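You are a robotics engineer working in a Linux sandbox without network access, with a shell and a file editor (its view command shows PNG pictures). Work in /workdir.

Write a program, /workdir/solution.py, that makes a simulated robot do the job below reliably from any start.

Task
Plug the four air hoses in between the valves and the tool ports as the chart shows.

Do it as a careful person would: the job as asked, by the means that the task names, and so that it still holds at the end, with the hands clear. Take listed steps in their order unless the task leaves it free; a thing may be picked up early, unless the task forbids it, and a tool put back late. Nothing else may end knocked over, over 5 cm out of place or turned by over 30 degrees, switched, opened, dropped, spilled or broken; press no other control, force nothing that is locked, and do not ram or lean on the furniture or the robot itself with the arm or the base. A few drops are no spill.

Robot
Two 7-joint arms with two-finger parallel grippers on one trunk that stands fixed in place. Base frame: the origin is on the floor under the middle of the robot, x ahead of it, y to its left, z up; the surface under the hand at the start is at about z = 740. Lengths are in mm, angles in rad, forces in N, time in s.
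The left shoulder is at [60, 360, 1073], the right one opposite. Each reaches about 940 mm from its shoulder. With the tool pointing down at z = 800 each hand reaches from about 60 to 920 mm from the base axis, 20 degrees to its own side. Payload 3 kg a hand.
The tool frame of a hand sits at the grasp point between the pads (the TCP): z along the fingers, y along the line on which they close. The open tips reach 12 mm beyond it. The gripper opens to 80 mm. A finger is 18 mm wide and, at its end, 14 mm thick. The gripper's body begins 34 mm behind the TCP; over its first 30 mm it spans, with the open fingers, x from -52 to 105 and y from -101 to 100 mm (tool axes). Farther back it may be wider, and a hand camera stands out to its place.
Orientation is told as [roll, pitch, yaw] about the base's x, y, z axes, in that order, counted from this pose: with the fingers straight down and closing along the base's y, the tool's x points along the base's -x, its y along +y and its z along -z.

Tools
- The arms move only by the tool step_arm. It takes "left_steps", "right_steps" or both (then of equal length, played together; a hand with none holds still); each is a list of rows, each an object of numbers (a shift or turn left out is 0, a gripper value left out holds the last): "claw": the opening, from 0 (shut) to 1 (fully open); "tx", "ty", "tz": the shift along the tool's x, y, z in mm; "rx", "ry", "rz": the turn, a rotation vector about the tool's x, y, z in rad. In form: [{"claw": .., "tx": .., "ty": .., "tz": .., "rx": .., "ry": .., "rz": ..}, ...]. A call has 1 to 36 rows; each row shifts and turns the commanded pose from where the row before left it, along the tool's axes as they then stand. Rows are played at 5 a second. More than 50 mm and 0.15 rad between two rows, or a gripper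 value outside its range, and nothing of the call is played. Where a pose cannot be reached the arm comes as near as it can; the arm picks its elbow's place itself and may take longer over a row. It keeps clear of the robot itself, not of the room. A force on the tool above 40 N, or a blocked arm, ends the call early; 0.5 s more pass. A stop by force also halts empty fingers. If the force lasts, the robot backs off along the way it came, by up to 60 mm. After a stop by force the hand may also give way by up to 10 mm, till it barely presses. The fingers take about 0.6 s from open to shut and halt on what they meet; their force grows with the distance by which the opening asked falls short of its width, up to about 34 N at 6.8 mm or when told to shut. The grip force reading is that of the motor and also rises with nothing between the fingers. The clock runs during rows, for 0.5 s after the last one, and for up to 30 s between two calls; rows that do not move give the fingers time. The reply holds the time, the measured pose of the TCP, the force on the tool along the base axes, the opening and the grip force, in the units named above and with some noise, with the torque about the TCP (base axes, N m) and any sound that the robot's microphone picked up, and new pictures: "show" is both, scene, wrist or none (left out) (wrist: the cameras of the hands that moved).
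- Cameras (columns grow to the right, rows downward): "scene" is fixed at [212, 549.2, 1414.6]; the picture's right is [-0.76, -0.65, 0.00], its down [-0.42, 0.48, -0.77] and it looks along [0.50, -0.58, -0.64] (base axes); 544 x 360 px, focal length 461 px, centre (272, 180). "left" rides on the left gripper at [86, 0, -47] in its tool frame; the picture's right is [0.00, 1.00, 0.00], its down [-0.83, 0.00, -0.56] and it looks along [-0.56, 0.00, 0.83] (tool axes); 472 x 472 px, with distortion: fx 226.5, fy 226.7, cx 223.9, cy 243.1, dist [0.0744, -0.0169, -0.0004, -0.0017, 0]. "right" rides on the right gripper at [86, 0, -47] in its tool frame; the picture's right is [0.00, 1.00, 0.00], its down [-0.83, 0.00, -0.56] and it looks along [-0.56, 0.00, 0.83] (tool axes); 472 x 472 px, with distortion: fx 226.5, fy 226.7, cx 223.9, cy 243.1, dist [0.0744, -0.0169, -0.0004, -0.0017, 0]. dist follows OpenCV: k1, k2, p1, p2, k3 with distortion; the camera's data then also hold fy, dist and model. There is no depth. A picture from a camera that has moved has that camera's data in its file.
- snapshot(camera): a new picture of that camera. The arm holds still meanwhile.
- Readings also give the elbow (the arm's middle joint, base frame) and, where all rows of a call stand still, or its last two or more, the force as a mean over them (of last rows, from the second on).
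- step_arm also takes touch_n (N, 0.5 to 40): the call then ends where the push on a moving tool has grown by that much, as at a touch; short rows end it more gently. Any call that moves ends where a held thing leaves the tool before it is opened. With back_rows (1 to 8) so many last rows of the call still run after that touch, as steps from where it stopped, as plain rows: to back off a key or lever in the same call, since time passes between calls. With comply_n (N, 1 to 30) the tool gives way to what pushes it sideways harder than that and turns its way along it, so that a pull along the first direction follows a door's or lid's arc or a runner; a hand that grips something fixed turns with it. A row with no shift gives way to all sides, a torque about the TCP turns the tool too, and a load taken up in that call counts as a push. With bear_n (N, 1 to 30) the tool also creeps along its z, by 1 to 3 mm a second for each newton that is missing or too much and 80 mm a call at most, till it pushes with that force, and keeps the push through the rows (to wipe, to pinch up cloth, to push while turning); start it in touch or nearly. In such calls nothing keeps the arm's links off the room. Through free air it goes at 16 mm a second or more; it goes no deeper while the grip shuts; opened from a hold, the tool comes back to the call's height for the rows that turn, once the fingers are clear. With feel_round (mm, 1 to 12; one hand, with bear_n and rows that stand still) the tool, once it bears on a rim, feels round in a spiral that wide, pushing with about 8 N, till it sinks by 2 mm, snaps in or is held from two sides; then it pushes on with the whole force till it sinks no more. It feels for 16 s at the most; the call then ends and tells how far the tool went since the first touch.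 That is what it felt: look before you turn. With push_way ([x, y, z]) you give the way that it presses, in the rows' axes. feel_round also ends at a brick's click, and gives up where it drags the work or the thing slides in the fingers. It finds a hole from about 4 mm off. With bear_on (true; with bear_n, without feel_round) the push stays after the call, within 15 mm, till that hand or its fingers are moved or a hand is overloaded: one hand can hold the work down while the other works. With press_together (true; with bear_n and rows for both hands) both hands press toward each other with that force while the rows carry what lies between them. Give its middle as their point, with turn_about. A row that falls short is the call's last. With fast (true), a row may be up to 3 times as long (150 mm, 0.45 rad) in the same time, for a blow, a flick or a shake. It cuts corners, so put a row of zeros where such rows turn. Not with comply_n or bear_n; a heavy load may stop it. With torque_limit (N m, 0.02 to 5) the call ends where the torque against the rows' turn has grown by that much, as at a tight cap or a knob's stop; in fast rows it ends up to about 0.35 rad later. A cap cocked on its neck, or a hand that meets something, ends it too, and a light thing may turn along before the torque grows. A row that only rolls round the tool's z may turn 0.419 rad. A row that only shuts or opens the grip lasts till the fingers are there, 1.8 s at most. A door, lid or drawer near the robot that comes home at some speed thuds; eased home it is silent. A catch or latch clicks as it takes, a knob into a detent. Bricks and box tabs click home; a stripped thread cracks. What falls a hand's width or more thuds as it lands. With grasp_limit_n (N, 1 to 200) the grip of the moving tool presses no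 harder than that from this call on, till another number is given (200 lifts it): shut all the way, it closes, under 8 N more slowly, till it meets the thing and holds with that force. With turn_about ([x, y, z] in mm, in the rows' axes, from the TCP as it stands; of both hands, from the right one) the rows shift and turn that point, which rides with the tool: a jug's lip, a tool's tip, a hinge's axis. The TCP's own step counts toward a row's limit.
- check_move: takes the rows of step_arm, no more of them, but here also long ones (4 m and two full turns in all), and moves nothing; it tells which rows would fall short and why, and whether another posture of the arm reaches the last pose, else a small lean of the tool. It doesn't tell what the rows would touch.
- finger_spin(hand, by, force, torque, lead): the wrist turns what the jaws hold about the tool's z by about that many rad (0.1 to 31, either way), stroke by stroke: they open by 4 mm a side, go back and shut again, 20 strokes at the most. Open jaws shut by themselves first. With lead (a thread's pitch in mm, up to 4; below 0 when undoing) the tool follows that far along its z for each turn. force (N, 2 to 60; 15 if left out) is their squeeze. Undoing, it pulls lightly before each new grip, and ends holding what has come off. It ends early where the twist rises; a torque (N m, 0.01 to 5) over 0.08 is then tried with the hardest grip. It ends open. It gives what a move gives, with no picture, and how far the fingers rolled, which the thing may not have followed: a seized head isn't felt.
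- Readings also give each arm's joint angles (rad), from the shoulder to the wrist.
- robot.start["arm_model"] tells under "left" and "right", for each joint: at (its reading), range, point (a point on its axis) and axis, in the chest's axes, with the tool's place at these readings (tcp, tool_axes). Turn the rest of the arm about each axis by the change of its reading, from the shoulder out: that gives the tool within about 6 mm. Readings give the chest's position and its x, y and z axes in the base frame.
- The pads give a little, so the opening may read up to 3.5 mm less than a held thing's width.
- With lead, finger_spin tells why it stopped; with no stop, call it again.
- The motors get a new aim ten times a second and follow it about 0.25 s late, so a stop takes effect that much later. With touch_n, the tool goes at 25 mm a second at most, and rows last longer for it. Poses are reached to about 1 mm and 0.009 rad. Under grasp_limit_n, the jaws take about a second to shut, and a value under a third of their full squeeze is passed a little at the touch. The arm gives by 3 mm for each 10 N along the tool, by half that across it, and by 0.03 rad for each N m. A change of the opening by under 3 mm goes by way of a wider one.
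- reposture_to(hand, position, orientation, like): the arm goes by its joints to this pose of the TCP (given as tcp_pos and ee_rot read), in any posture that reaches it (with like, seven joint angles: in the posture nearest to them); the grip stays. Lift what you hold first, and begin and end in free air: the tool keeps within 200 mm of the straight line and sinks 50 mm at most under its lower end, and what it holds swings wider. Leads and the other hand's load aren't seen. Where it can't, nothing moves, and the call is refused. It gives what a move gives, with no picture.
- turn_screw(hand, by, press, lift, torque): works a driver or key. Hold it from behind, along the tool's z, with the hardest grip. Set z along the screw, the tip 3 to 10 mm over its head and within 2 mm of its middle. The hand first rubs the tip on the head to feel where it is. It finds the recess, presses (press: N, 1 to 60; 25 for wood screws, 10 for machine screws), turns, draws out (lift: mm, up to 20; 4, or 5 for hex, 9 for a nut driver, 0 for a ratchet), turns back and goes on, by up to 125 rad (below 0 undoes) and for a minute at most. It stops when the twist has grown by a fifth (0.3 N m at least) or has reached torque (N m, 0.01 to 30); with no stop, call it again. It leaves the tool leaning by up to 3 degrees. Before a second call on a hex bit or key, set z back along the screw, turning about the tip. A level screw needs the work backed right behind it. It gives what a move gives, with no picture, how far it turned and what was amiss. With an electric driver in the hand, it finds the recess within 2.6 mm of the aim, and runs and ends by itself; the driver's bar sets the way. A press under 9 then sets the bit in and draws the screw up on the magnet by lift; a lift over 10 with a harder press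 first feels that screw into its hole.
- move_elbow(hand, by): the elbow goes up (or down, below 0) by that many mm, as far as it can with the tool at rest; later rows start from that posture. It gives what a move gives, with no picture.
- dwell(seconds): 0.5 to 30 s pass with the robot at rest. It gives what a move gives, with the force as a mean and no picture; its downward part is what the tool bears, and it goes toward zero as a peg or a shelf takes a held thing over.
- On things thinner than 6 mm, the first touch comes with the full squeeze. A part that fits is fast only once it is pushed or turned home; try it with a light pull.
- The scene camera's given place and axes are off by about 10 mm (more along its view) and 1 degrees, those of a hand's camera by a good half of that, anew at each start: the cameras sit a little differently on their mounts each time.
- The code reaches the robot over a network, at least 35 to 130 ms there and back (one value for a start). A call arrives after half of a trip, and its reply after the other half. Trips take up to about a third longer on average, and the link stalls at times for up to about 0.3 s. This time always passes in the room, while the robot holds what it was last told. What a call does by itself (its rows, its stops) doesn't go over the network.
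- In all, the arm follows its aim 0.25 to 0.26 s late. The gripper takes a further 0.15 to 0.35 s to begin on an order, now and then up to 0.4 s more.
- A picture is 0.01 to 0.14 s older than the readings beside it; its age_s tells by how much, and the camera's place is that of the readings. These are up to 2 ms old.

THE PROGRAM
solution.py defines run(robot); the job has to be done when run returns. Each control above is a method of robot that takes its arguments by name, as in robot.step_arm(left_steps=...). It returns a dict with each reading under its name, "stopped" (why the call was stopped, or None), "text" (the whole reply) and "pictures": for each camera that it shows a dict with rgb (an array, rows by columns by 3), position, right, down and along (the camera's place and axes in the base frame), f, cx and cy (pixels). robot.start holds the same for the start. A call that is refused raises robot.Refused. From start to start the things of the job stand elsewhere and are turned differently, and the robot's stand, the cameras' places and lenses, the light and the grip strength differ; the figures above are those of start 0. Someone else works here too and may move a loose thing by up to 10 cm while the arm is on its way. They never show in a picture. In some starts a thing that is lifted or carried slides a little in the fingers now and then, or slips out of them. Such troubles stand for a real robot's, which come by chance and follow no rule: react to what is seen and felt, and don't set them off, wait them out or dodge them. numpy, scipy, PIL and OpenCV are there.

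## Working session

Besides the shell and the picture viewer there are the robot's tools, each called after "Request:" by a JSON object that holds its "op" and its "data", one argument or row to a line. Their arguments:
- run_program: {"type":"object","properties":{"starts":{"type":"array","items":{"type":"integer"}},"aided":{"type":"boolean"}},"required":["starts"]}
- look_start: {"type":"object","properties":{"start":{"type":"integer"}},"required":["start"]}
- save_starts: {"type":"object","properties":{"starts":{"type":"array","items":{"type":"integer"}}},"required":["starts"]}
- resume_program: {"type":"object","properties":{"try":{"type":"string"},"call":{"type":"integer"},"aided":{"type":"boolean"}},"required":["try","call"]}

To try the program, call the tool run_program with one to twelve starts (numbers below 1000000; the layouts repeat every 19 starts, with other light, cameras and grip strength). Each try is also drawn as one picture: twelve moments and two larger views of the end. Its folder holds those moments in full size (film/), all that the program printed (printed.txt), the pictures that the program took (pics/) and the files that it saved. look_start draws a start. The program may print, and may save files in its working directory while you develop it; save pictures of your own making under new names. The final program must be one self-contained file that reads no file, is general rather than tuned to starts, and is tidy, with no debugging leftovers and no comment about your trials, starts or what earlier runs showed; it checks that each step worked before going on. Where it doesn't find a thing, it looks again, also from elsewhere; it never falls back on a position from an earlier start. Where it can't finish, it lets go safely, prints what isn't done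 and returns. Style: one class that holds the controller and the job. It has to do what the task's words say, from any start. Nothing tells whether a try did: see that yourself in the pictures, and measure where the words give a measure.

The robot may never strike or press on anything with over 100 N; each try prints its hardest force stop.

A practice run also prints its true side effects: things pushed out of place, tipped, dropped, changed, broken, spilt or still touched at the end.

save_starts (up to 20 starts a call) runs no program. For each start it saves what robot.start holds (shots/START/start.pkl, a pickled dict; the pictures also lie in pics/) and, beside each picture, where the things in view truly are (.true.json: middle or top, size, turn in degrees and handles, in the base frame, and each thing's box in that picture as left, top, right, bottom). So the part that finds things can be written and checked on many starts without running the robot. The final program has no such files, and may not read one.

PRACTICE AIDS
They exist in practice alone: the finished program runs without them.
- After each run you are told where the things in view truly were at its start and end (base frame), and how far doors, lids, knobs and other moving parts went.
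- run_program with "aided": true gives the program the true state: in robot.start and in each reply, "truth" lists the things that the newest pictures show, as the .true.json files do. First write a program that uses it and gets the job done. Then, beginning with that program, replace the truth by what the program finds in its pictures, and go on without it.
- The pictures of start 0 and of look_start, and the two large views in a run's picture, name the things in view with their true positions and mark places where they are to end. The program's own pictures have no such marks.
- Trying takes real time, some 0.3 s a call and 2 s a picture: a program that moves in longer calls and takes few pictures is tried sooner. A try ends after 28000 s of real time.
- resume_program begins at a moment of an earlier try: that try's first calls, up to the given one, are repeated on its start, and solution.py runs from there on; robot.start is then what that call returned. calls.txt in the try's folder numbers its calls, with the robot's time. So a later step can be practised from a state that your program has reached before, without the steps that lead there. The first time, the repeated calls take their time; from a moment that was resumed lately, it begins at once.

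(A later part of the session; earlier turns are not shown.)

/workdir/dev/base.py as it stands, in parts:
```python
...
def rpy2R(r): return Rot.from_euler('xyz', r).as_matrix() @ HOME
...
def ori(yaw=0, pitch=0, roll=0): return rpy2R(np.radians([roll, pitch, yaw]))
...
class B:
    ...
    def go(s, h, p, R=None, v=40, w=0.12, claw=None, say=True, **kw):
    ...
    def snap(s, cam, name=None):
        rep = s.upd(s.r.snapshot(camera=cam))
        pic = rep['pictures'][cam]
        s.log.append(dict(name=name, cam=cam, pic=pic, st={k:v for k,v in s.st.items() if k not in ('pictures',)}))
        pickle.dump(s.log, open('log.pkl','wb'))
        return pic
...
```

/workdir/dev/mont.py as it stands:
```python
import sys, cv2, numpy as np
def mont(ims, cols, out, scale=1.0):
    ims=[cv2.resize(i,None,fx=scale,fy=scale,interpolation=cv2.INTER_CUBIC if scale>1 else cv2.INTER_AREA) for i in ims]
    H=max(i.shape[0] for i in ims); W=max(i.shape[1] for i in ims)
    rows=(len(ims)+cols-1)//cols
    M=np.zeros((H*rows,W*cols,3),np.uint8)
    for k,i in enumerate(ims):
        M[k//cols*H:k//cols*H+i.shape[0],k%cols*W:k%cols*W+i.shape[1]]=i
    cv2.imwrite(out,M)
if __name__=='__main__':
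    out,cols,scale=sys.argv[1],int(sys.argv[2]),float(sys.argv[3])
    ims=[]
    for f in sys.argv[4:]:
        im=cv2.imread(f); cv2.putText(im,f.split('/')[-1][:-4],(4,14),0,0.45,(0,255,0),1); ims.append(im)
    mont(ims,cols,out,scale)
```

```bash
cd /workdir; R=runs/004_start0; head -30 $R/printed.txt | cut -c1-220; ls $R/pics/*.png | tr '\n' ' '; python3 dev/mont.py tmp/a.png 3 1.0 $(ls $R/pics/*.png | grep -v 000_)
```

```text
right go [ 600 -200  960] err [-0.9  0.2  0.5] [-0.07 -0.11  0.27] F [-0.4, 0.3, 0.0] w 79.9 None J [-0.01  0.27  0.03  2.16  1.22  1.16 -2.35]
left go [680 218 800] err [ 0.4 -0.3  0.3] [ 0.06  0.17 -0.  ] F [0.2, 0.0, 0.3] w 36.4 None J [ 0.2   0.66  0.03  1.86 -0.03  0.62  0.25]
left go [680 218 760] err [1.4 0.4 0.9] [0.06 0.11 0.11] F [0.6, -0.1, -0.4] w 36.4 None J [ 0.2   0.75  0.03  1.83 -0.04  0.56  0.25]
left go [680.  218.  753.5] err [-1.3 -0.4 -0.5] [-0.29 -0.17  0.11] F [0.2, 1.1, 0.5] w 36.4 None J [ 0.2   0.76  0.03  1.84 -0.03  0.54  0.25]
left grip 14.4 34.0 [0.0, -0.1, -1.2] None
    {'name': 'yellow air hose', 'centre': [788.0, 187.0, 744.0], 'corners': [[690.0, 162.0, 748.0], [866.0, 166.0, 743.0], [867.0, 205.0, 743.0], [691.0, 217.0, 748.0]], 'top_z': 748.0}
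    {'name': 'yellow hose plug', 'centre': [667.0, 218.0, 748.0], 'yaw': -90.0, 'tilt': 90, 'foot_top_z': [740.0, 756.0]}
    {'name': 'yellow hose plug', 'centre': [666.0, 162.0, 748.0], 'yaw': -91.0, 'tilt': 90, 'foot_top_z': [740.0, 756.0]}
left go [680 218 800] err [-1.2  1.  -0.5] [ 0.11 -0.   -0.4 ] F [0.0, -0.3, -0.6] w 14.4 None J [ 0.19  0.66  0.03  1.87 -0.04  0.61  0.24]
    {'name': 'yellow air hose', 'centre': [785.0, 194.0, 758.0], 'corners': [[686.0, 169.0, 748.0], [862.0, 176.0, 744.0], [863.0, 214.0, 752.0], [692.0, 219.0, 795.0]], 'top_z': 795.0}
    {'name': 'yellow hose plug', 'centre': [668.0, 219.0, 795.0], 'yaw': -91.0, 'tilt': 90, 'foot_top_z': [786.0, 803.0]}
    {'name': 'yellow hose plug', 'centre': [662.0, 169.0, 749.0], 'yaw': -91.0, 'tilt': 91, 'foot_top_z': [739.0, 758.0]}
left go [680 218 870] err [ 0.1 -0.3 -1.2] [0.11 0.   0.11] F [0.0, 0.1, -1.2] w 14.4 None J [ 0.19  0.52  0.04  1.88 -0.03  0.74  0.25]
    {'name': 'yellow air hose', 'centre': [788.0, 194.0, 814.0], 'corners': [[694.0, 175.0, 760.0], [864.0, 175.0, 806.0], [864.0, 211.0, 822.0], [693.0, 217.0, 865.0]], 'top_z': 865.0}
    {'name': 'yellow hose plug', 'centre': [669.0, 218.0, 864.0], 'yaw': -90.0, 'tilt': 90, 'foot_top_z': [856.0, 872.0]}
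    {'name': 'yellow hose plug', 'centre': [671.0, 177.0, 752.0], 'yaw': -87.0, 'tilt': 71, 'foot_top_z': [734.0, 770.0]}
left go [680 218 870] err [-0.3 -0.5  0.8] [ 0.08 -0.03 -0.15] F [-0.2, 0.1, -0.2] w 14.4 None J [ 0.86  0.66 -0.66  2.28 -0.16 -0.44  0.63]
    {'name': 'yellow air hose', 'centre': [790.0, 182.0, 885.0], 'corners': [[849.0, 146.0, 910.0], [855.0, 176.0, 935.0], [692.0, 217.0, 876.0], [692.0, 217.0, 876.0]], 'top_z': 936.0}
    {'name': 'yellow hose plug', 'centre': [675.0, 217.0, 859.0], 'yaw': -91.0, 'tilt': 46, 'foot_top_z': [836.0, 882.0]}
    {'name': 'yellow hose plug', 'centre': [729.0, 184.0, 761.0], 'yaw': -77.0, 'tilt': 35, 'foot_top_z': [735.0, 788.0]}
left go [680 218 900] err [  0.   -0.2 -24.7] [ 0.27 38.89 -0.  ] F [0.6, 0.6, 0.5] w 14.4 None J [ 0.92  0.72 -0.69  2.3  -0.02 -0.57  0.57]
    {'name': 'yellow air hose', 'centre': [790.0, 178.0, 899.0], 'corners': [[844.0, 142.0, 931.0], [847.0, 172.0, 956.0], [692.0, 218.0, 883.0], [692.0, 218.0, 883.0]], 'top_z': 957.0}
    {'name': 'yellow hose plug', 'centre': [677.0, 218.0, 863.0], 'yaw': -91.0, 'tilt': 39, 'foot_top_z': [840.0, 887.0]}
    {'name': 'yellow hose plug', 'centre': [750.0, 171.0, 763.0], 'yaw': -72.0, 'tilt': 23, 'foot_top_z': [736.0, 790.0]}
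left go [ 680  218 1000] err [0.2 0.8 1.2] [-0.28 -0.09  0.12] F [0.5, 0.7, -0.3] w 14.4 None J [ 1.08  0.33 -0.87  2.34 -0.07 -0.17  0.42]
    {'name': 'yellow air hose', 'centre': [806.0, 186.0, 982.0], 'corners': [[868.0, 161.0, 999.0], [868.0, 189.0, 1027.0], [692.0, 219.0, 1007.0], [692.0, 219.0, 1007.0]], 'top_z': 1032.0}
    {'name': 'yellow hose plug', 'centre': [675.0, 219.0, 990.0], 'yaw': -90.0, 'tilt': 49, 'foot_top_z': [968.0, 1012.0]}
    {'name': 'yellow hose plug', 'centre': [774.0, 163.0, 829.0], 'yaw': -51.0, 'tilt': 19, 'foot_top_z': [803.0, 856.0]}
left go [ 680  218 1200] err [-0.1 -0.8  0. ] [0.16 0.19 0.05] F [0.5, -0.7, 0.3] w 14.4 None J [ 2.25  0.21 -2.05  2.15  0.01  0.33  0.26]
    {'name': 'yellow air hose', 'centre': [804.0, 185.0, 1173.0], 'corners': [[866.0, 160.0, 1185.0], [868.0, 186.0, 1215.0], [692.0, 217.0, 1206.0], [692.0, 217.0, 1206.0]], 'top_z': 1224.0}
runs/004_start0/pics/000_left.png runs/004_start0/pics/000_right.png runs/004_start0/pics/000_scene.png runs/004_start0/pics/007_left.png runs/004_start0/pics/010_scene.png runs/004_start0/pics/012_scene.png runs/004_start0/pics/014_scene.png runs/004_start0/pics/016_scene.png runs/004_start0/pics/017_right.png runs/004_start0/pics/019_scene.png runs/004_start0/pics/020_right.png runs/004_start0/pics/022_scene.png runs/004_start0/pics/023_right.png runs/004_start0/pics/024_left.png 
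```

View /workdir/tmp/a.png

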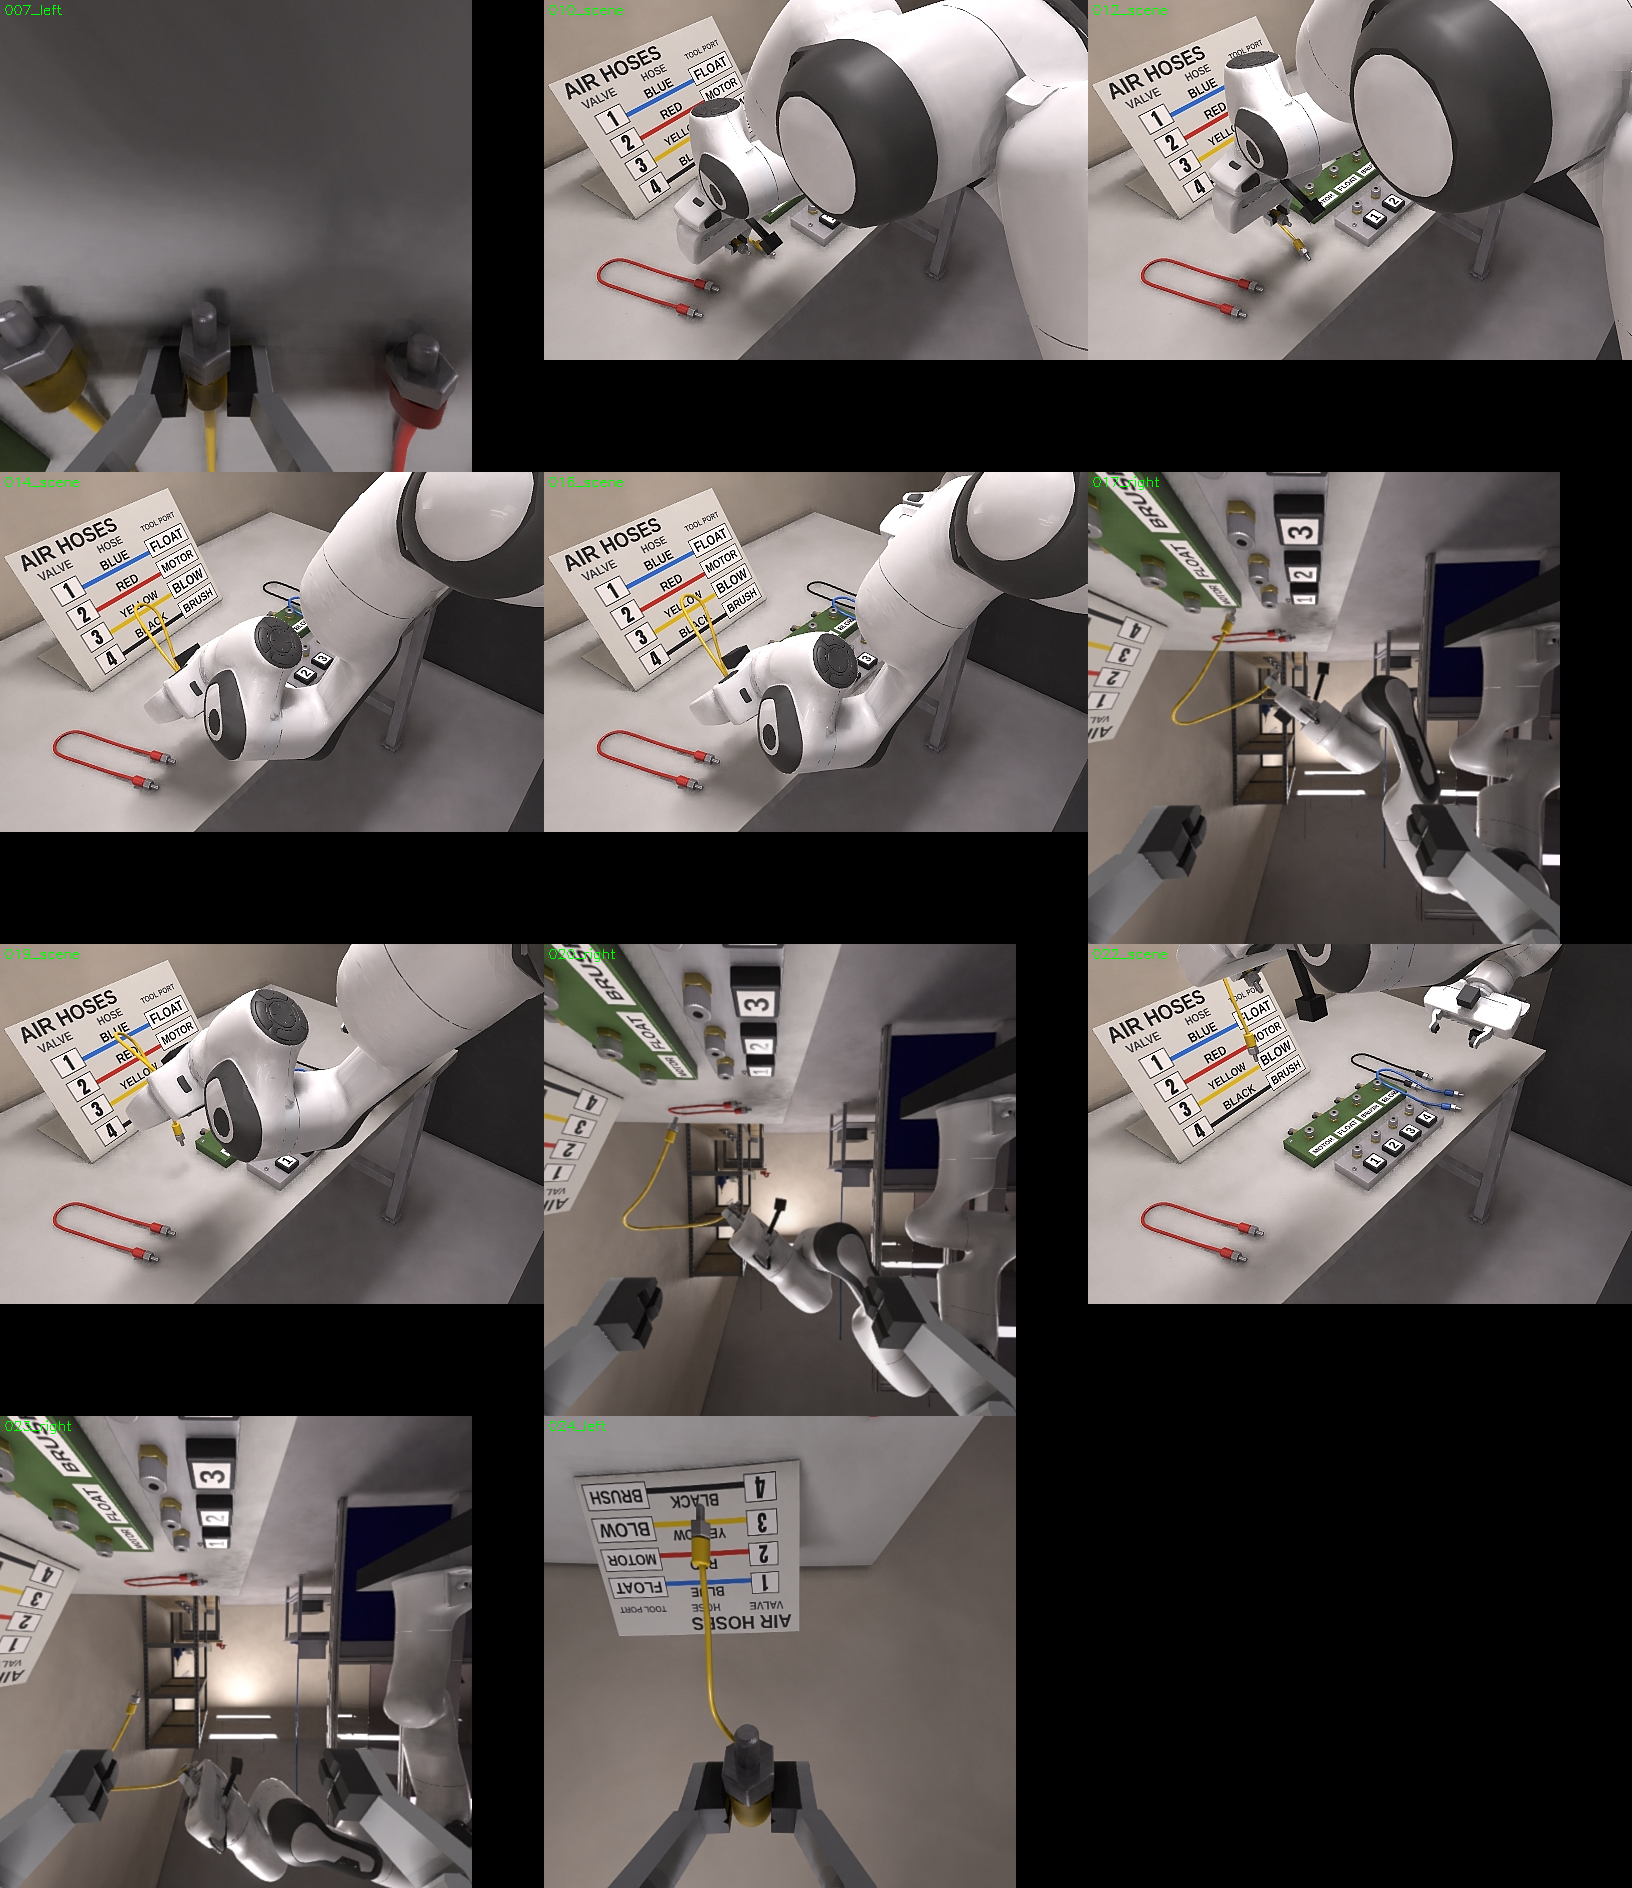

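```bash
cd /workdir; cat > dev/e3.py <<'EOF'
CAM = np.array([86,0,-47.]); LOOK = np.array([-0.5624,0,0.8269])
def view(target, dist, R):
    return np.array(target) - R@LOOK*dist - R@CAM, R
def run(robot):
    b = B(robot)
    T=[725,-20,765]
    for h,o,sg in (('left','right',1),('right','left',-1)):
        b.go(o, [450, -sg*420, 1050], ori(0,0))
        for yaw,pitch,dist in ((0,10,260),(0,-25,260),(-sg*60,0,240),(-sg*90,-20,240),(sg*40,0,260),(-sg*130,10,240),(0,10,180)):
            p,R=view(T,dist,ori(yaw,pitch))
            b.go(h,p,R)
            b.snap(h)
        b.go(h, [600, sg*200, 1000], ori(0,0))
    b.go('left', [600, 130, 950], ori(-90,-60))
    b.go('right', [600, -90, 950], ori(0,0))
    b.snap('left')
    b.go('left', [660, 130, 1000], ori(-110,-50))
    b.snap('left')
    b.go('left', [520, 130, 1000], ori(-70,-50))
    b.snap('left')
EOF
cat dev/base.py dev/e3.py > solution.py
```

```text
(no output)
```

Request:
{"op": "run_program", "data": {
  "starts": [0],
  "aided": true
}}

```text
start 0: the program ran to its end; ended at 69 s after 39 calls; force stops 0; side effects: none; picture: runs/005_start0/film.png
truly, at the start (base frame, mm): blue air hose middle [722.0, -226.0, 762.0]; blue hose plug middle [600.0, -240.0, 748.0], turned -65.0 degrees; blue hose plug middle [623.0, -291.0, 748.0], turned -66.0 degrees; red air hose middle [784.0, 363.0, 744.0]; red hose plug middle [660.0, 347.0, 748.0], turned -70.0 degrees; red hose plug middle [680.0, 295.0, 748.0], turned -70.0 degrees; yellow air hose middle [788.0, 187.0, 744.0]; yellow hose plug middle [667.0, 218.0, 748.0], turned -91.0 degrees; yellow hose plug middle [666.0, 162.0, 748.0], turned -91.0 degrees; black air hose middle [843.0, -272.0, 744.0]; black hose plug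 middle [720.0, -253.0, 748.0], turned -86.0 degrees; black hose plug middle [724.0, -309.0, 748.0], turned -86.0 degrees
truly, at the end (base frame, mm): blue air hose middle [722.0, -226.0, 762.0]; blue hose plug middle [600.0, -240.0, 748.0], turned -65.0 degrees; blue hose plug middle [623.0, -291.0, 748.0], turned -66.0 degrees; red air hose middle [784.0, 363.0, 744.0]; red hose plug middle [660.0, 347.0, 748.0], turned -70.0 degrees; red hose plug middle [680.0, 295.0, 748.0], turned -70.0 degrees; yellow air hose middle [788.0, 187.0, 744.0]; yellow hose plug middle [667.0, 218.0, 748.0], turned -91.0 degrees; yellow hose plug middle [666.0, 162.0, 748.0], turned -91.0 degrees; black air hose middle [843.0, -272.0, 744.0]; black hose plug middle [720.0, -253.0, 748.0], turned -86.0 degrees; black hose plug middle [724.0, -309.0, 748.0], turned -86.0 degrees
1 932.99] err [ 1.23 -0.09 -1.19] [ 0.24 -0.1   0.16] F [0.3, -0.3, -0.9] w 80.1 None J [ 0.61  0.78 -0.02  1.26  0.01  1.1   1.29]
left go [739.1   -3.2  922.66] err [ 0.6  -0.    0.24] [-0.13  0.33 -0.49] F [-0.4, 0.3, -0.7] w 80.1 None J [ 0.31  0.9   0.35  1.13 -0.48  1.16 -1.55]
left go [727.68 -20.   867.94] err [0.52 1.3  0.56] [ 0.23 -0.2   0.65] F [1.2, 0.2, 0.5] w 80.1 None J [ 0.44  1.15  0.13  0.75 -0.04  1.4   0.52]
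left go [ 600  200 1000] err [-1.   0.7 -0.6] [-0.29  0.11 -0.06] F [0.6, 0.0, 0.1] w 80.1 None J [ 0.15  0.12  0.13  2.11 -0.01  0.91  0.3 ]
left go [ 450  420 1050] err [ 2.9 -1.8  2.4] [-0.11  0.23 -0.11] F [0.5, 0.4, -0.3] w 80.1 None J [-0.04 -0.44 -0.1   2.57 -0.05  1.02 -0.11]
right go [694.86 -20.   940.9 ] err [2.54 2.7  0.4 ] [ 0.11 -0.03  0.27] F [-0.7, 0.4, 0.4] w 79.9 None J [ 0.36  0.8   0.17  1.18 -0.04  1.32  0.5 ]
right go [599.42 -20.   891.8 ] err [-0.92 -0.9  -1.6 ] [ 0.16 -0.1  -0.33] F [-0.4, -1.0, 0.3] w 79.9 None J [ 0.7   0.42 -0.16  2.12 -0.62  0.29  1.14]
right go [700.51 -62.41 916.46] err [ 0.89 -0.79  0.04] [0.04 0.31 0.1 ] F [0.6, -0.2, 0.4] w 79.9 None J [ 0.15  0.68  0.36  1.52 -0.26  0.99 -0.47]
right go [ 725.   -117.82  890.57] err [ 0.1  -0.18 -0.47] [-0.23 -0.16  0.01] F [0.1, 0.4, 0.4] w 79.9 None J [-0.23  0.76  0.62  1.65 -0.11  0.75 -1.26]
right go [678.87  18.71 932.99] err [-0.57  0.39  0.11] [ 0.09 -0.07  0.01] F [-0.4, -0.7, 0.3] w 79.9 None J [ 0.55  0.69  0.01  1.42 -0.01  1.03  1.25]
right go [739.1  -36.8  922.66] err [ 1.2  -0.2  -0.06] [-0.14  0.03  0.5 ] F [-0.2, 1.3, -0.4] w 79.9 None J [ 0.22  0.82  0.38  1.28 -0.51  1.09 -1.56]
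right go [727.68 -20.   867.94] err [-0.18  0.4  -0.24] [-0.11  0.31 -0.21] F [-0.6, 0.2, -0.7] w 79.9 None J [ 0.39  1.02  0.12  0.99 -0.02  1.3   0.47]
right go [ 600 -200 1000] err [ 0.7  0.  -2.4] [ 0.34 -0.   -0.11] F [-0.2, -0.3, 0.1] w 79.9 None J [ 0.17  0.13  0.12  2.11 -0.01  0.9   0.3 ]
left go [600 130 950] err [ 0.1  0.2 -2.3] [-0.1   0.2   0.27] F [-0.3, 0.3, 0.0] w 80.1 None J [ 0.52  0.34 -0.37  2.13  1.42  1.17 -2.36]
right go [600 -90 950] err [-1.  -2.1  1.7] [-0.29 -0.12  0.23] F [0.0, -0.1, -0.2] w 79.9 None J [ 0.29  0.3   0.18  2.   -0.08  0.85  0.51]
left go [ 660  130 1000] err [ 0.4 -0.1  1.2] [0.13 0.07 0.03] F [1.3, 0.3, 0.2] w 80.1 None J [ 0.5   0.51 -0.43  1.68  1.04  1.46 -2.22]
left go [ 520  130 1000] err [-0.8  1.2 -0.3] [-0.11  0.24  0.19] F [-0.3, -0.8, -0.3] w 80.1 None J [ 0.71 -0.11 -0.34  2.52  1.45  0.59 -2.08]
```

```bash
cd /workdir; R=runs/005_start0; python3 dev/mont.py tmp/a.png 4 0.9 $(ls $R/pics/*.png | grep -v 000_ | head -8); cat > tmp/t.py <<'EOF'
import sys; sys.path.insert(0,'dev')
from base import *
L=pickle.load(open('runs/005_start0/log.pkl','rb'))
A=[];y=[]
for e in L:
    h=e['cam']; p=e['pic']; R=rpy2R(e['st'][h+'_ee_rot']); t=np.array(e['st'][h+'_tcp_pos'])
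    C=np.array([p['right'],p['down'],p['along']]).T
    print(h, R.T@(p['position']-t), np.degrees(Rot.from_matrix(R.T@C).as_rotvec()), p['age_s'])
EOF
python3 tmp/t.py
```

```text
left [ 85.44   0.45 -48.08] [-26.77 -26.86  87.06] 0.123
left [ 85.1    0.41 -47.7 ] [-26.86 -26.74  87.05] 0.098
left [ 85.86   1.27 -47.59] [-26.79 -26.91  87.06] 0.1
left [ 86.28   0.33 -48.32] [-26.8  -26.71  87.01] 0.125
left [ 85.23  -0.18 -47.94] [-26.81 -26.81  87.11] 0.096
left [ 86.13   0.06 -47.79] [-26.72 -26.83  86.96] 0.1
left [ 85.47   0.5  -47.75] [-26.7  -26.79  87.12] 0.104
right [ 85.24   0.67 -47.66] [-26.73 -26.77  87.07] 0.121
right [ 85.14   0.16 -47.16] [-26.75 -26.8   87.1 ] 0.122
right [ 85.31  -0.42 -47.43] [-26.79 -26.77  87.06] 0.118
right [ 85.48  -0.73 -47.19] [-26.84 -26.79  87.04] 0.103
right [ 85.46   0.98 -47.4 ] [-26.76 -26.8   87.08] 0.101
right [ 86.09  -0.72 -47.36] [-26.82 -26.82  87.07] 0.105
right [ 85.7    0.3  -47.53] [-26.84 -26.83  87.17] 0.109
left [ 85.41   0.63 -48.07] [-26.82 -26.81  87.07] 0.095
left [ 85.71   0.72 -47.62] [-26.82 -26.83  87.04] 0.106
left [ 85.72   0.57 -47.92] [-26.76 -26.88  87.09] 0.118
```

View /workdir/tmp/a.png

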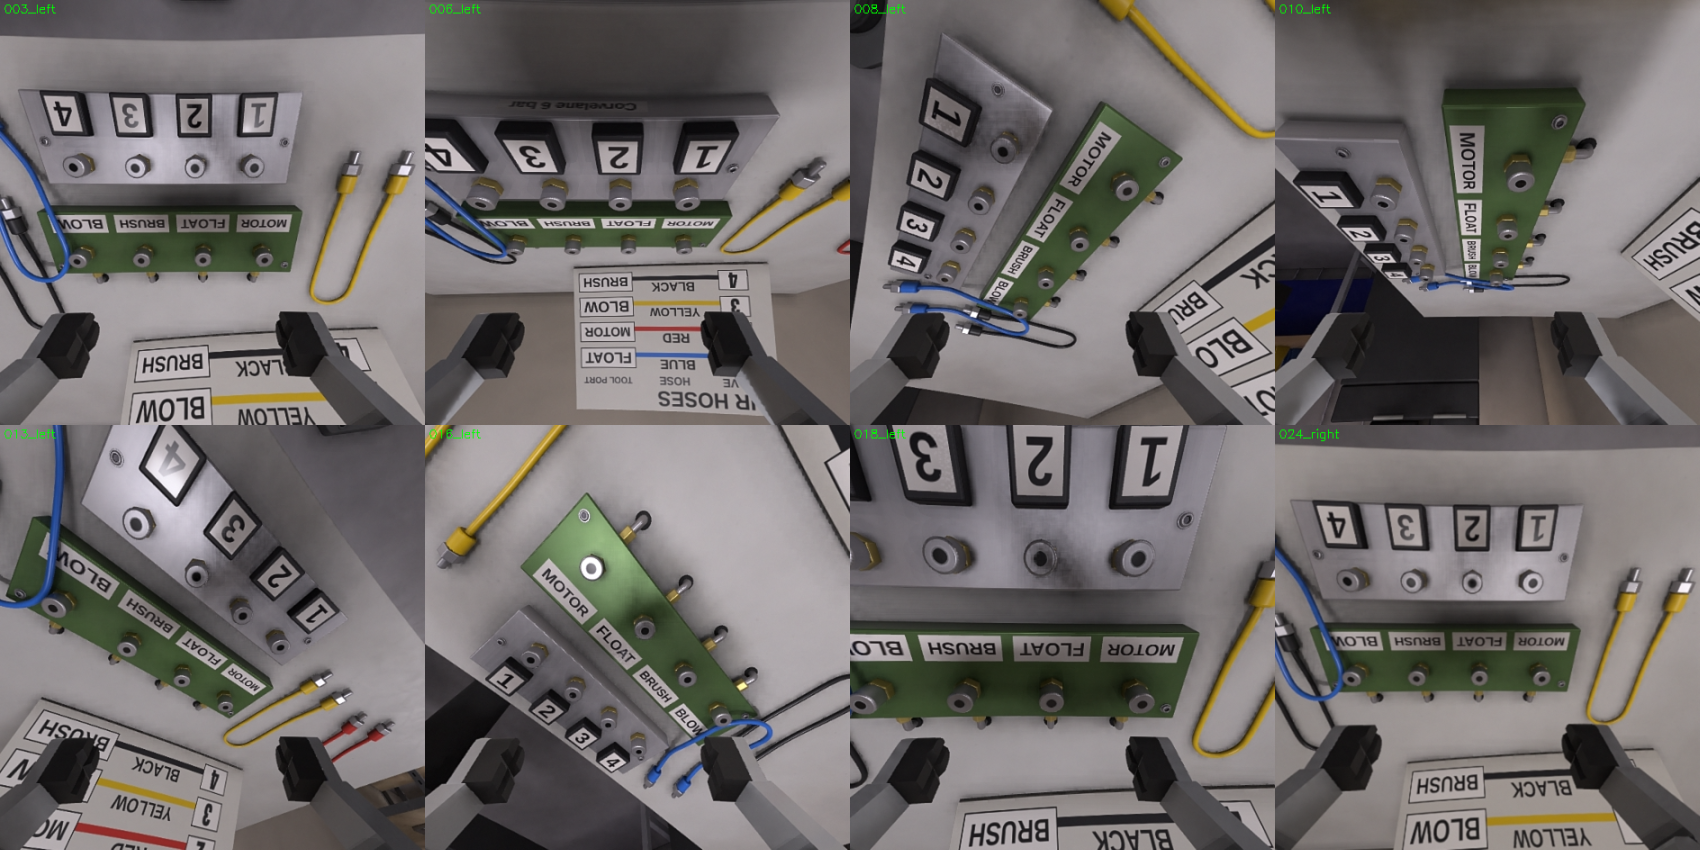

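```bash
cd /workdir; cat > dev/vis0.py <<'EOF'
import sys; sys.path.insert(0,'/workdir/dev')
from base import *
from scipy.optimize import least_squares
from scipy.ndimage import map_coordinates
class Cam:
    def __init__(s,pic,x=np.zeros(6)):
        s.pic=pic; s.rgb=pic['rgb']
        R=np.array([pic['right'],pic['down'],pic['along']]).T
        u,_,v=np.linalg.svd(R); s.R0=u@v; s.p0=np.array(pic['position'],float)
        s.K=np.array([[pic['f'],0,pic['cx']],[0,pic.get('fy',pic['f']),pic['cy']],[0,0,1]]); s.D=np.array(pic.get('dist',np.zeros(5)),float)
        s.set(x)
    def set(s,x):
        s.p=s.p0+s.R0@x[:3]; s.R=s.R0@Rot.from_rotvec(x[3:6]).as_matrix(); return s
    def proj(s,P):
        P=np.asarray(P,float); q=(P-s.p)@s.R; x=q[...,0]/q[...,2]; y=q[...,1]/q[...,2]
        k1,k2,p1,p2,k3=s.D; r=x*x+y*y; f=1+r*(k1+r*(k2+r*k3))
        return np.stack([(x*f+2*p1*x*y+p2*(r+2*x*x))*s.K[0,0]+s.K[0,2],(y*f+p1*(r+2*y*y)+2*p2*x*y)*s.K[1,1]+s.K[1,2]],-1)
    def norm(s,uv):
        return cv2.undistortPoints(np.asarray(uv,float).reshape(-1,1,2),s.K,s.D).reshape(-1,2)
    def ray(s,uv):
        n=s.norm(uv); d=np.c_[n,np.ones(len(n))]@s.R.T; return d/np.linalg.norm(d,axis=1)[:,None]
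    def onz(s,uv,z):
        d=s.ray(uv); return s.p+d*((z-s.p[2])/d[:,2])[:,None]
    def ortho(s,z,x0,x1,y0,y1,res=0.5):
        X,Y=np.meshgrid(np.arange(x1,x0,-res),np.arange(y1,y0,-res),indexing='ij')
        uv=s.proj(np.stack([X,Y,np.full_like(X,z)],-1)).astype(np.float32)
        return cv2.remap(s.rgb,uv[...,0],uv[...,1],cv2.INTER_CUBIC)
def tri(cams,uvs):
    A=np.zeros((3,3));b=np.zeros(3)
    for c,uv in zip(cams,uvs):
        d=c.ray([uv])[0]; M=np.eye(3)-np.outer(d,d); A+=M; b+=M@c.p
    return np.linalg.solve(A,b)
def quads(cam):
    g=cam.rgb.min(2).astype(np.float32); out=[]
    for t in range(50,220,15):
        cs,_=cv2.findContours((g>t).astype(np.uint8),cv2.RETR_CCOMP,cv2.CHAIN_APPROX_NONE)
        for c in cs:
            a=cv2.contourArea(c,True)
            if not 250<-a<12000: continue
            hull=cv2.convexHull(c)
            if -a<0.9*cv2.contourArea(hull): continue
            q=cv2.approxPolyDP(hull,0.025*cv2.arcLength(hull,True),True).reshape(-1,2).astype(float)
            if len(q)!=4 or q.min()<4 or q.max()>467: continue
            if cv2.contourArea(q.astype(np.float32))<0.9*cv2.contourArea(hull): continue
            if any(np.linalg.norm(q.mean(0)-o.mean(0))<6 for o in out): continue
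            out.append(q)
    res=[]
    for q in out:
        for it in range(2):
            lines=[]
            for i in range(4):
                a,b=q[i],q[(i+1)%4]; d=(b-a)/np.linalg.norm(b-a); n=np.array([d[1],-d[0]])
                if n@(a-q.mean(0))<0:n=-n
                P=a+np.linspace(.15,.85,12)[:,None]*(b-a); o=np.arange(-2.5,2.51,.25)
                S=P[:,None]+o[None,:,None]*n
                v=map_coordinates(g,[S[...,1],S[...,0]],order=3 if 0 else 1)
                gr=np.maximum(v[:,:-1]-v[:,1:],0)**2; off=(gr*(o[:-1]+.125)).sum(1)/(gr.sum(1)+1e-9)
                E=cam.norm(P+off[:,None]*n); m=E.mean(0); nn=np.linalg.svd(E-m)[2][1]; lines.append([*nn,-nn@m])
            c=np.array([np.cross(lines[i-1],lines[i]) for i in range(4)]); c=c/c[:,2:]
            q=cam.proj(cam.p+c@cam.R.T*100)
        res.append(q)
    return res
EOF
cat > tmp/t.py <<'EOF'
import sys; sys.path.insert(0,'dev')
from vis0 import *
L=pickle.load(open('runs/005_start0/log.pkl','rb'))[:14]
C=[Cam(e['pic']) for e in L]; Q=[quads(c) for c in C]
ref=[]
for q in Q[0]:
    P=C[0].onz(q,770); c=P.mean(0)
    if 600<c[0]<800: 
        z=780 if c[0]<680 else 764
        ref.append(C[0].onz(q,z))
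ref.sort(key=lambda P:(P[0,0]>690,-P[:,1].mean())); X=np.vstack(ref); print(len(ref))
def assoc(th):
    obs=[]
    for k,(c,qs) in enumerate(zip(C,Q)):
        for q in qs:
            for j in range(len(ref)):
                P=c.onz(q,X[4*j:4*j+4,2].mean())
                if np.linalg.norm(P.mean(0)-X[4*j:4*j+4].mean(0))<th:
                    D=np.linalg.norm((P-P.mean(0))[:,None]-(X[4*j:4*j+4]-X[4*j:4*j+4].mean(0))[None],axis=2)
                    if D.min(1).max()<4.5:
                        for i in range(4): obs.append((k,4*j+D[i].argmin(),*q[i]))
    return np.array(obs)
x=np.r_[np.zeros(15),X.ravel()]
for th in (20,6):
    obs=assoc(th)
    def f(x):
        X=x[15:].reshape(-1,3); r=[]
        for k,c in enumerate(C):
            c.set(x[:6] if k<7 else x[6:12]); o=obs[obs[:,0]==k]
            if k>=7: c.p=c.p+x[12:15]
            r.append((c.proj(X[o[:,1].astype(int)])-o[:,2:]).ravel())
        return np.concatenate(r)
    s=least_squares(f,x,loss='soft_l1',f_scale=0.3,x_scale='jac'); x=s.x; r=f(x); X=x[15:].reshape(-1,3)
    print(len(obs),np.median(abs(r)),np.std(r)); print(x[:3],np.degrees(x[3:6]),x[6:9],np.degrees(x[9:12]),x[12:15])
for j in range(len(ref)):
    P=X[4*j:4*j+4]; print(P.mean(0),np.linalg.norm(P-np.roll(P,1,0),axis=1))
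i=0
for k in range(14):
    n=2*(obs[:,0]==k).sum(); print(k,n,r[i:i+n].reshape(-1,2).mean(0),r[i:i+n].std().round(2)); i+=n
pickle.dump(x,open('tmp/cal0.pkl','wb'))
EOF
python3 tmp/t.py
```

```text
8
320 0.23670426824135404 0.4671110589740988
[ 6.28 -6.25  4.02] [ 0.37  0.06 -0.18] [2.33 0.83 5.88] [ 0.25  0.11 -0.17] [-0.35  0.21 -0.72]
348 0.2254513339427433 0.46188797985568103
[ 6.06 -6.48  4.19] [ 0.38  0.12 -0.2 ] [2.25 0.79 6.  ] [ 0.25  0.13 -0.2 ] [-0.53  0.21 -0.94]
[605.32  40.24 777.51] [26.41 28.31 26.36 28.31]
[605.51 -20.09 777.73] [26.38 28.39 26.52 28.33]
[605.68 -80.33 777.93] [28.35 26.39 28.31 26.35]
[ 606.12 -140.1   777.97] [26.25 28.32 26.35 28.24]
[724.14  64.85 763.25] [66.68 24.3  66.6  24.39]
[724.3  -11.59 763.35] [66.62 24.4  66.6  24.4 ]
[724.44 -87.92 763.66] [66.51 24.33 66.42 24.38]
[ 724.93 -156.81  763.62] [24.39 47.28 25.9  56.01]
0 64 [-0.48  0.1 ] 0.4
1 48 [ 0.41 -0.1 ] 0.33
2 56 [-0.53 -0.13] 0.3
3 40 [0.16 0.32] 0.31
4 56 [0.23 0.06] 0.4
5 64 [ 0.14 -0.29] 0.36
6 24 [0.09 0.48] 0.24
7 56 [-1.4   0.17] 0.82
8 48 [0.52 0.25] 0.31
9 56 [0.12 0.03] 0.17
10 40 [-0.38 -0.27] 0.29
11 56 [-0.08 -0.29] 0.19
12 64 [0.23 0.02] 0.22
13 24 [0.3  0.08] 0.28
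```

```bash
cd /workdir; cat > tmp/t.py <<'EOF'
import sys; sys.path.insert(0,'dev')
from vis0 import *
from mont import mont
L=pickle.load(open('runs/005_start0/log.pkl','rb'))
x=pickle.load(open('tmp/cal0.pkl','rb'))
C=[Cam(e['pic'],x[:6] if e['cam']=='left' else x[6:12]) for e in L]
for c,e in zip(C,L):
    if e['cam']=='right': c.p=c.p+x[12:15]
# socket: search (x,y,z) maximising ring contrast
ang=np.linspace(0,2*np.pi,24,endpoint=False); U=np.c_[np.cos(ang),np.sin(ang),0*ang]
def score(P,c,r):
    g=c.rgb.mean(2)
    def s(rr):
        uv=c.proj(P[:,None]+rr*U); return map_coordinates(g,[uv[...,1],uv[...,0]],order=1)
    a,b=s(r-.7),s(r+.7); return ((b-a)/(b+a+20)).mean(1)
for x0,y0 in [(648,40),(648,-20),(648,-80),(648,-140),(770,65),(770,-11),(770,-88),(770,-164)]:
    c0=np.array([x0,y0,782.])
    for w,st in ((12,1.5),(1.5,.25)):
        G=np.stack(np.meshgrid(*[np.arange(-w,w+.01,st)]*3),-1).reshape(-1,3)+c0
        S=sum(score(G,C[k],4.0) for k in (0,2,3,4,5,8,9,10,11,12)); c0=G[S.argmax()]
    print(c0,S.max(),[round(float(sum(score(c0[None],C[k],r) for k in (0,2,4,5,9,11,12))[0]),2) for r in (3,3.5,4,4.5,9,9.5,10,10.5,11)])
im=C[12].ortho(763.5,570,830,-230,130,0.4)
im2=C[6].ortho(748,630,720,140,200,0.15)
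mont([im[...,::-1],im2[...,::-1]],2,'tmp/a.png')
mont([cv2.resize(c.rgb[200:472,80:400,::-1],None,fx=2,fy=2,interpolation=cv2.INTER_CUBIC) for c in C[14:]],3,'tmp/b.png')
print([ (e['st']['right_tcp_pos']) for e in L[14:]])
EOF
python3 tmp/t.py
```

```text
[652.   40.5 785.5] 3.4896532190336442 [2.23, 2.79, 2.69, 2.03, -0.49, -0.44, -0.26, -0.1, -0.04]
[652.25 -19.75 785.75] 3.520850254494432 [2.22, 2.98, 2.91, 2.14, -0.39, -0.36, -0.26, -0.16, -0.08]
[652.25 -80.   785.75] 3.7185192788215873 [2.52, 3.1, 2.93, 2.02, -0.41, -0.34, -0.18, -0.09, -0.08]
[ 652.5 -140.   786. ] 3.2229159743431453 [2.1, 2.56, 2.42, 1.74, -0.57, -0.33, 0.14, 0.33, 0.22]
[764.5  65.  785.5] 2.755582076111305 [1.86, 2.12, 2.0, 1.55, -0.6, -0.88, -1.03, -0.95, -0.72]
[764.5  -11.25 785.75] 3.0004763699302752 [2.25, 2.67, 2.39, 1.64, -0.37, -0.62, -0.86, -0.95, -0.88]
[764.75 -87.5  786.  ] 2.807847478103769 [1.95, 2.33, 2.18, 1.58, -0.64, -0.84, -0.87, -0.8, -0.65]
[ 765. -164.  786.] 2.9722858671397647 [1.8, 2.42, 2.37, 1.7, -0.43, -0.67, -0.84, -0.85, -0.7]
[[599.0, -92.1, 951.7], [598.8, -91.7, 951.6], [599.2, -92.0, 951.6]]
```

View /workdir/tmp/a.png

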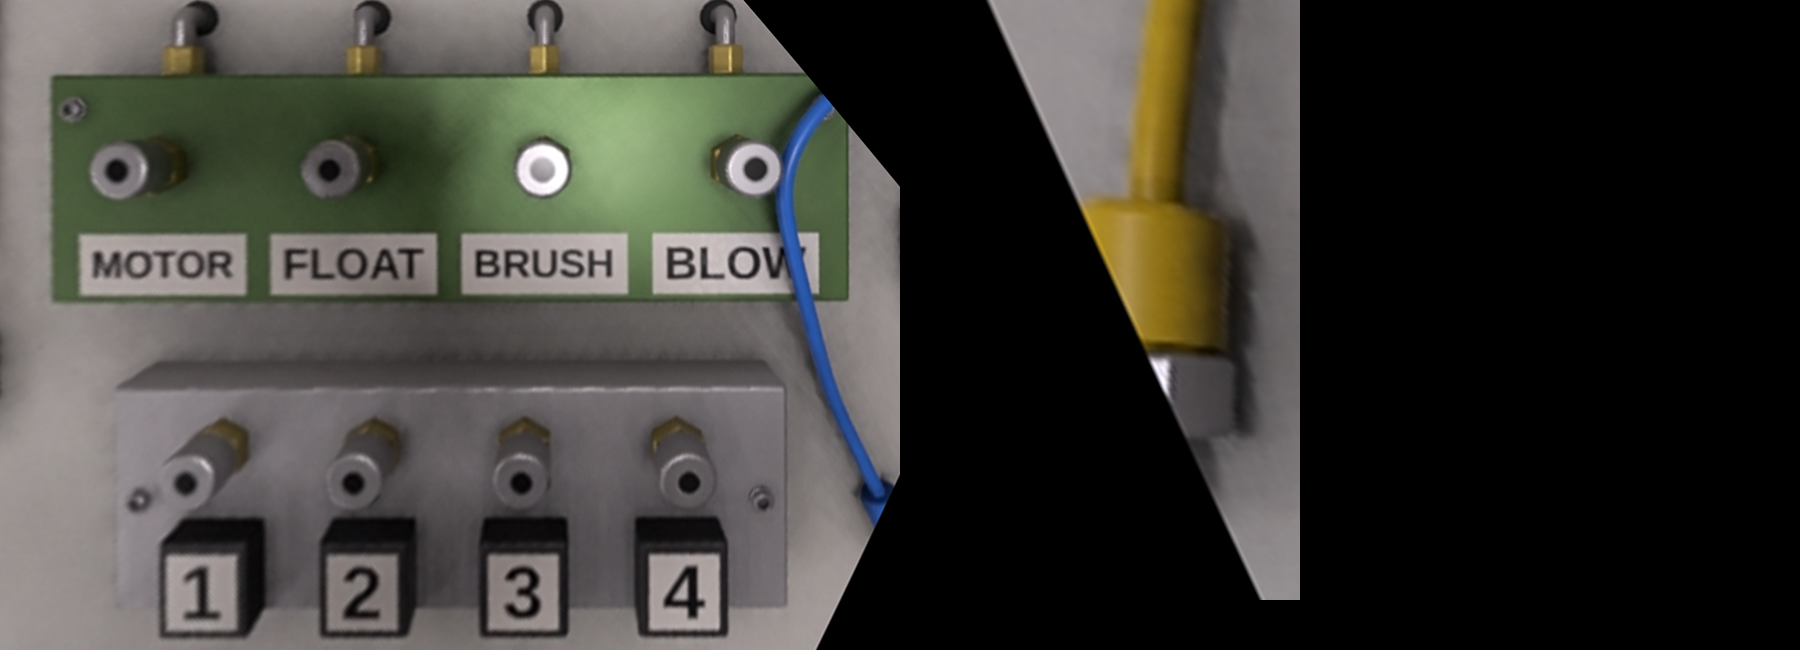

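View /workdir/tmp/b.png

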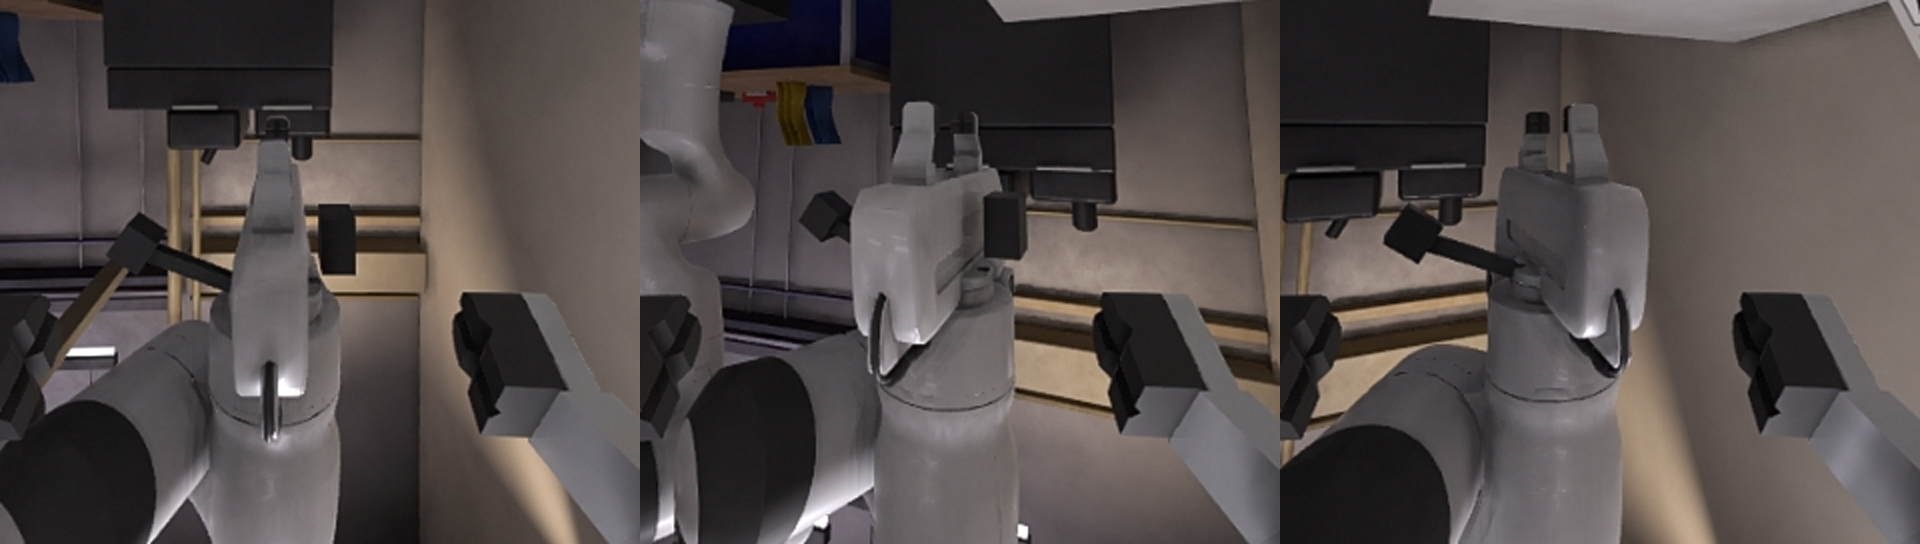

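```bash
cd /workdir; cat > tmp/t.py <<'EOF'
import sys; sys.path.insert(0,'dev')
from vis0 import *
from mont import mont
L=pickle.load(open('runs/005_start0/log.pkl','rb'))
x=pickle.load(open('tmp/cal0.pkl','rb'))
e=L[14]; c=Cam(e['pic'],x[:6]); t=np.array(e['st']['right_tcp_pos']); R=rpy2R(e['st']['right_ee_rot'])
ims=[]
for y in (0,12,95):
    res=.33
    Z,X=np.meshgrid(np.arange(-140,30,res),np.arange(-70,130,res),indexing='ij')
    uv=c.proj(t+np.stack([X,np.full_like(X,y),Z],-1)@R.T).astype(np.float32)
    im=cv2.remap(c.rgb,uv[...,0],uv[...,1],cv2.INTER_CUBIC); im=(255*(im/255.)**.6).astype(np.uint8).copy()
    for v in range(-60,130,20): 
        cv2.line(im,(int((v+70)/res),0),(int((v+70)/res),600),(0,255,0),1); cv2.putText(im,str(v),(int((v+70)/res),12),0,.4,(255,255,0))
    for v in range(-120,30,20): 
        cv2.line(im,(0,int((v+140)/res)),(700,int((v+140)/res)),(0,255,0),1); cv2.putText(im,str(v),(0,int((v+140)/res)),0,.4,(255,255,0))
    ims.append(im[...,::-1])
mont(ims[1:],2,'tmp/a.png')
EOF
python3 tmp/t.py
```

```text
(no output)
```

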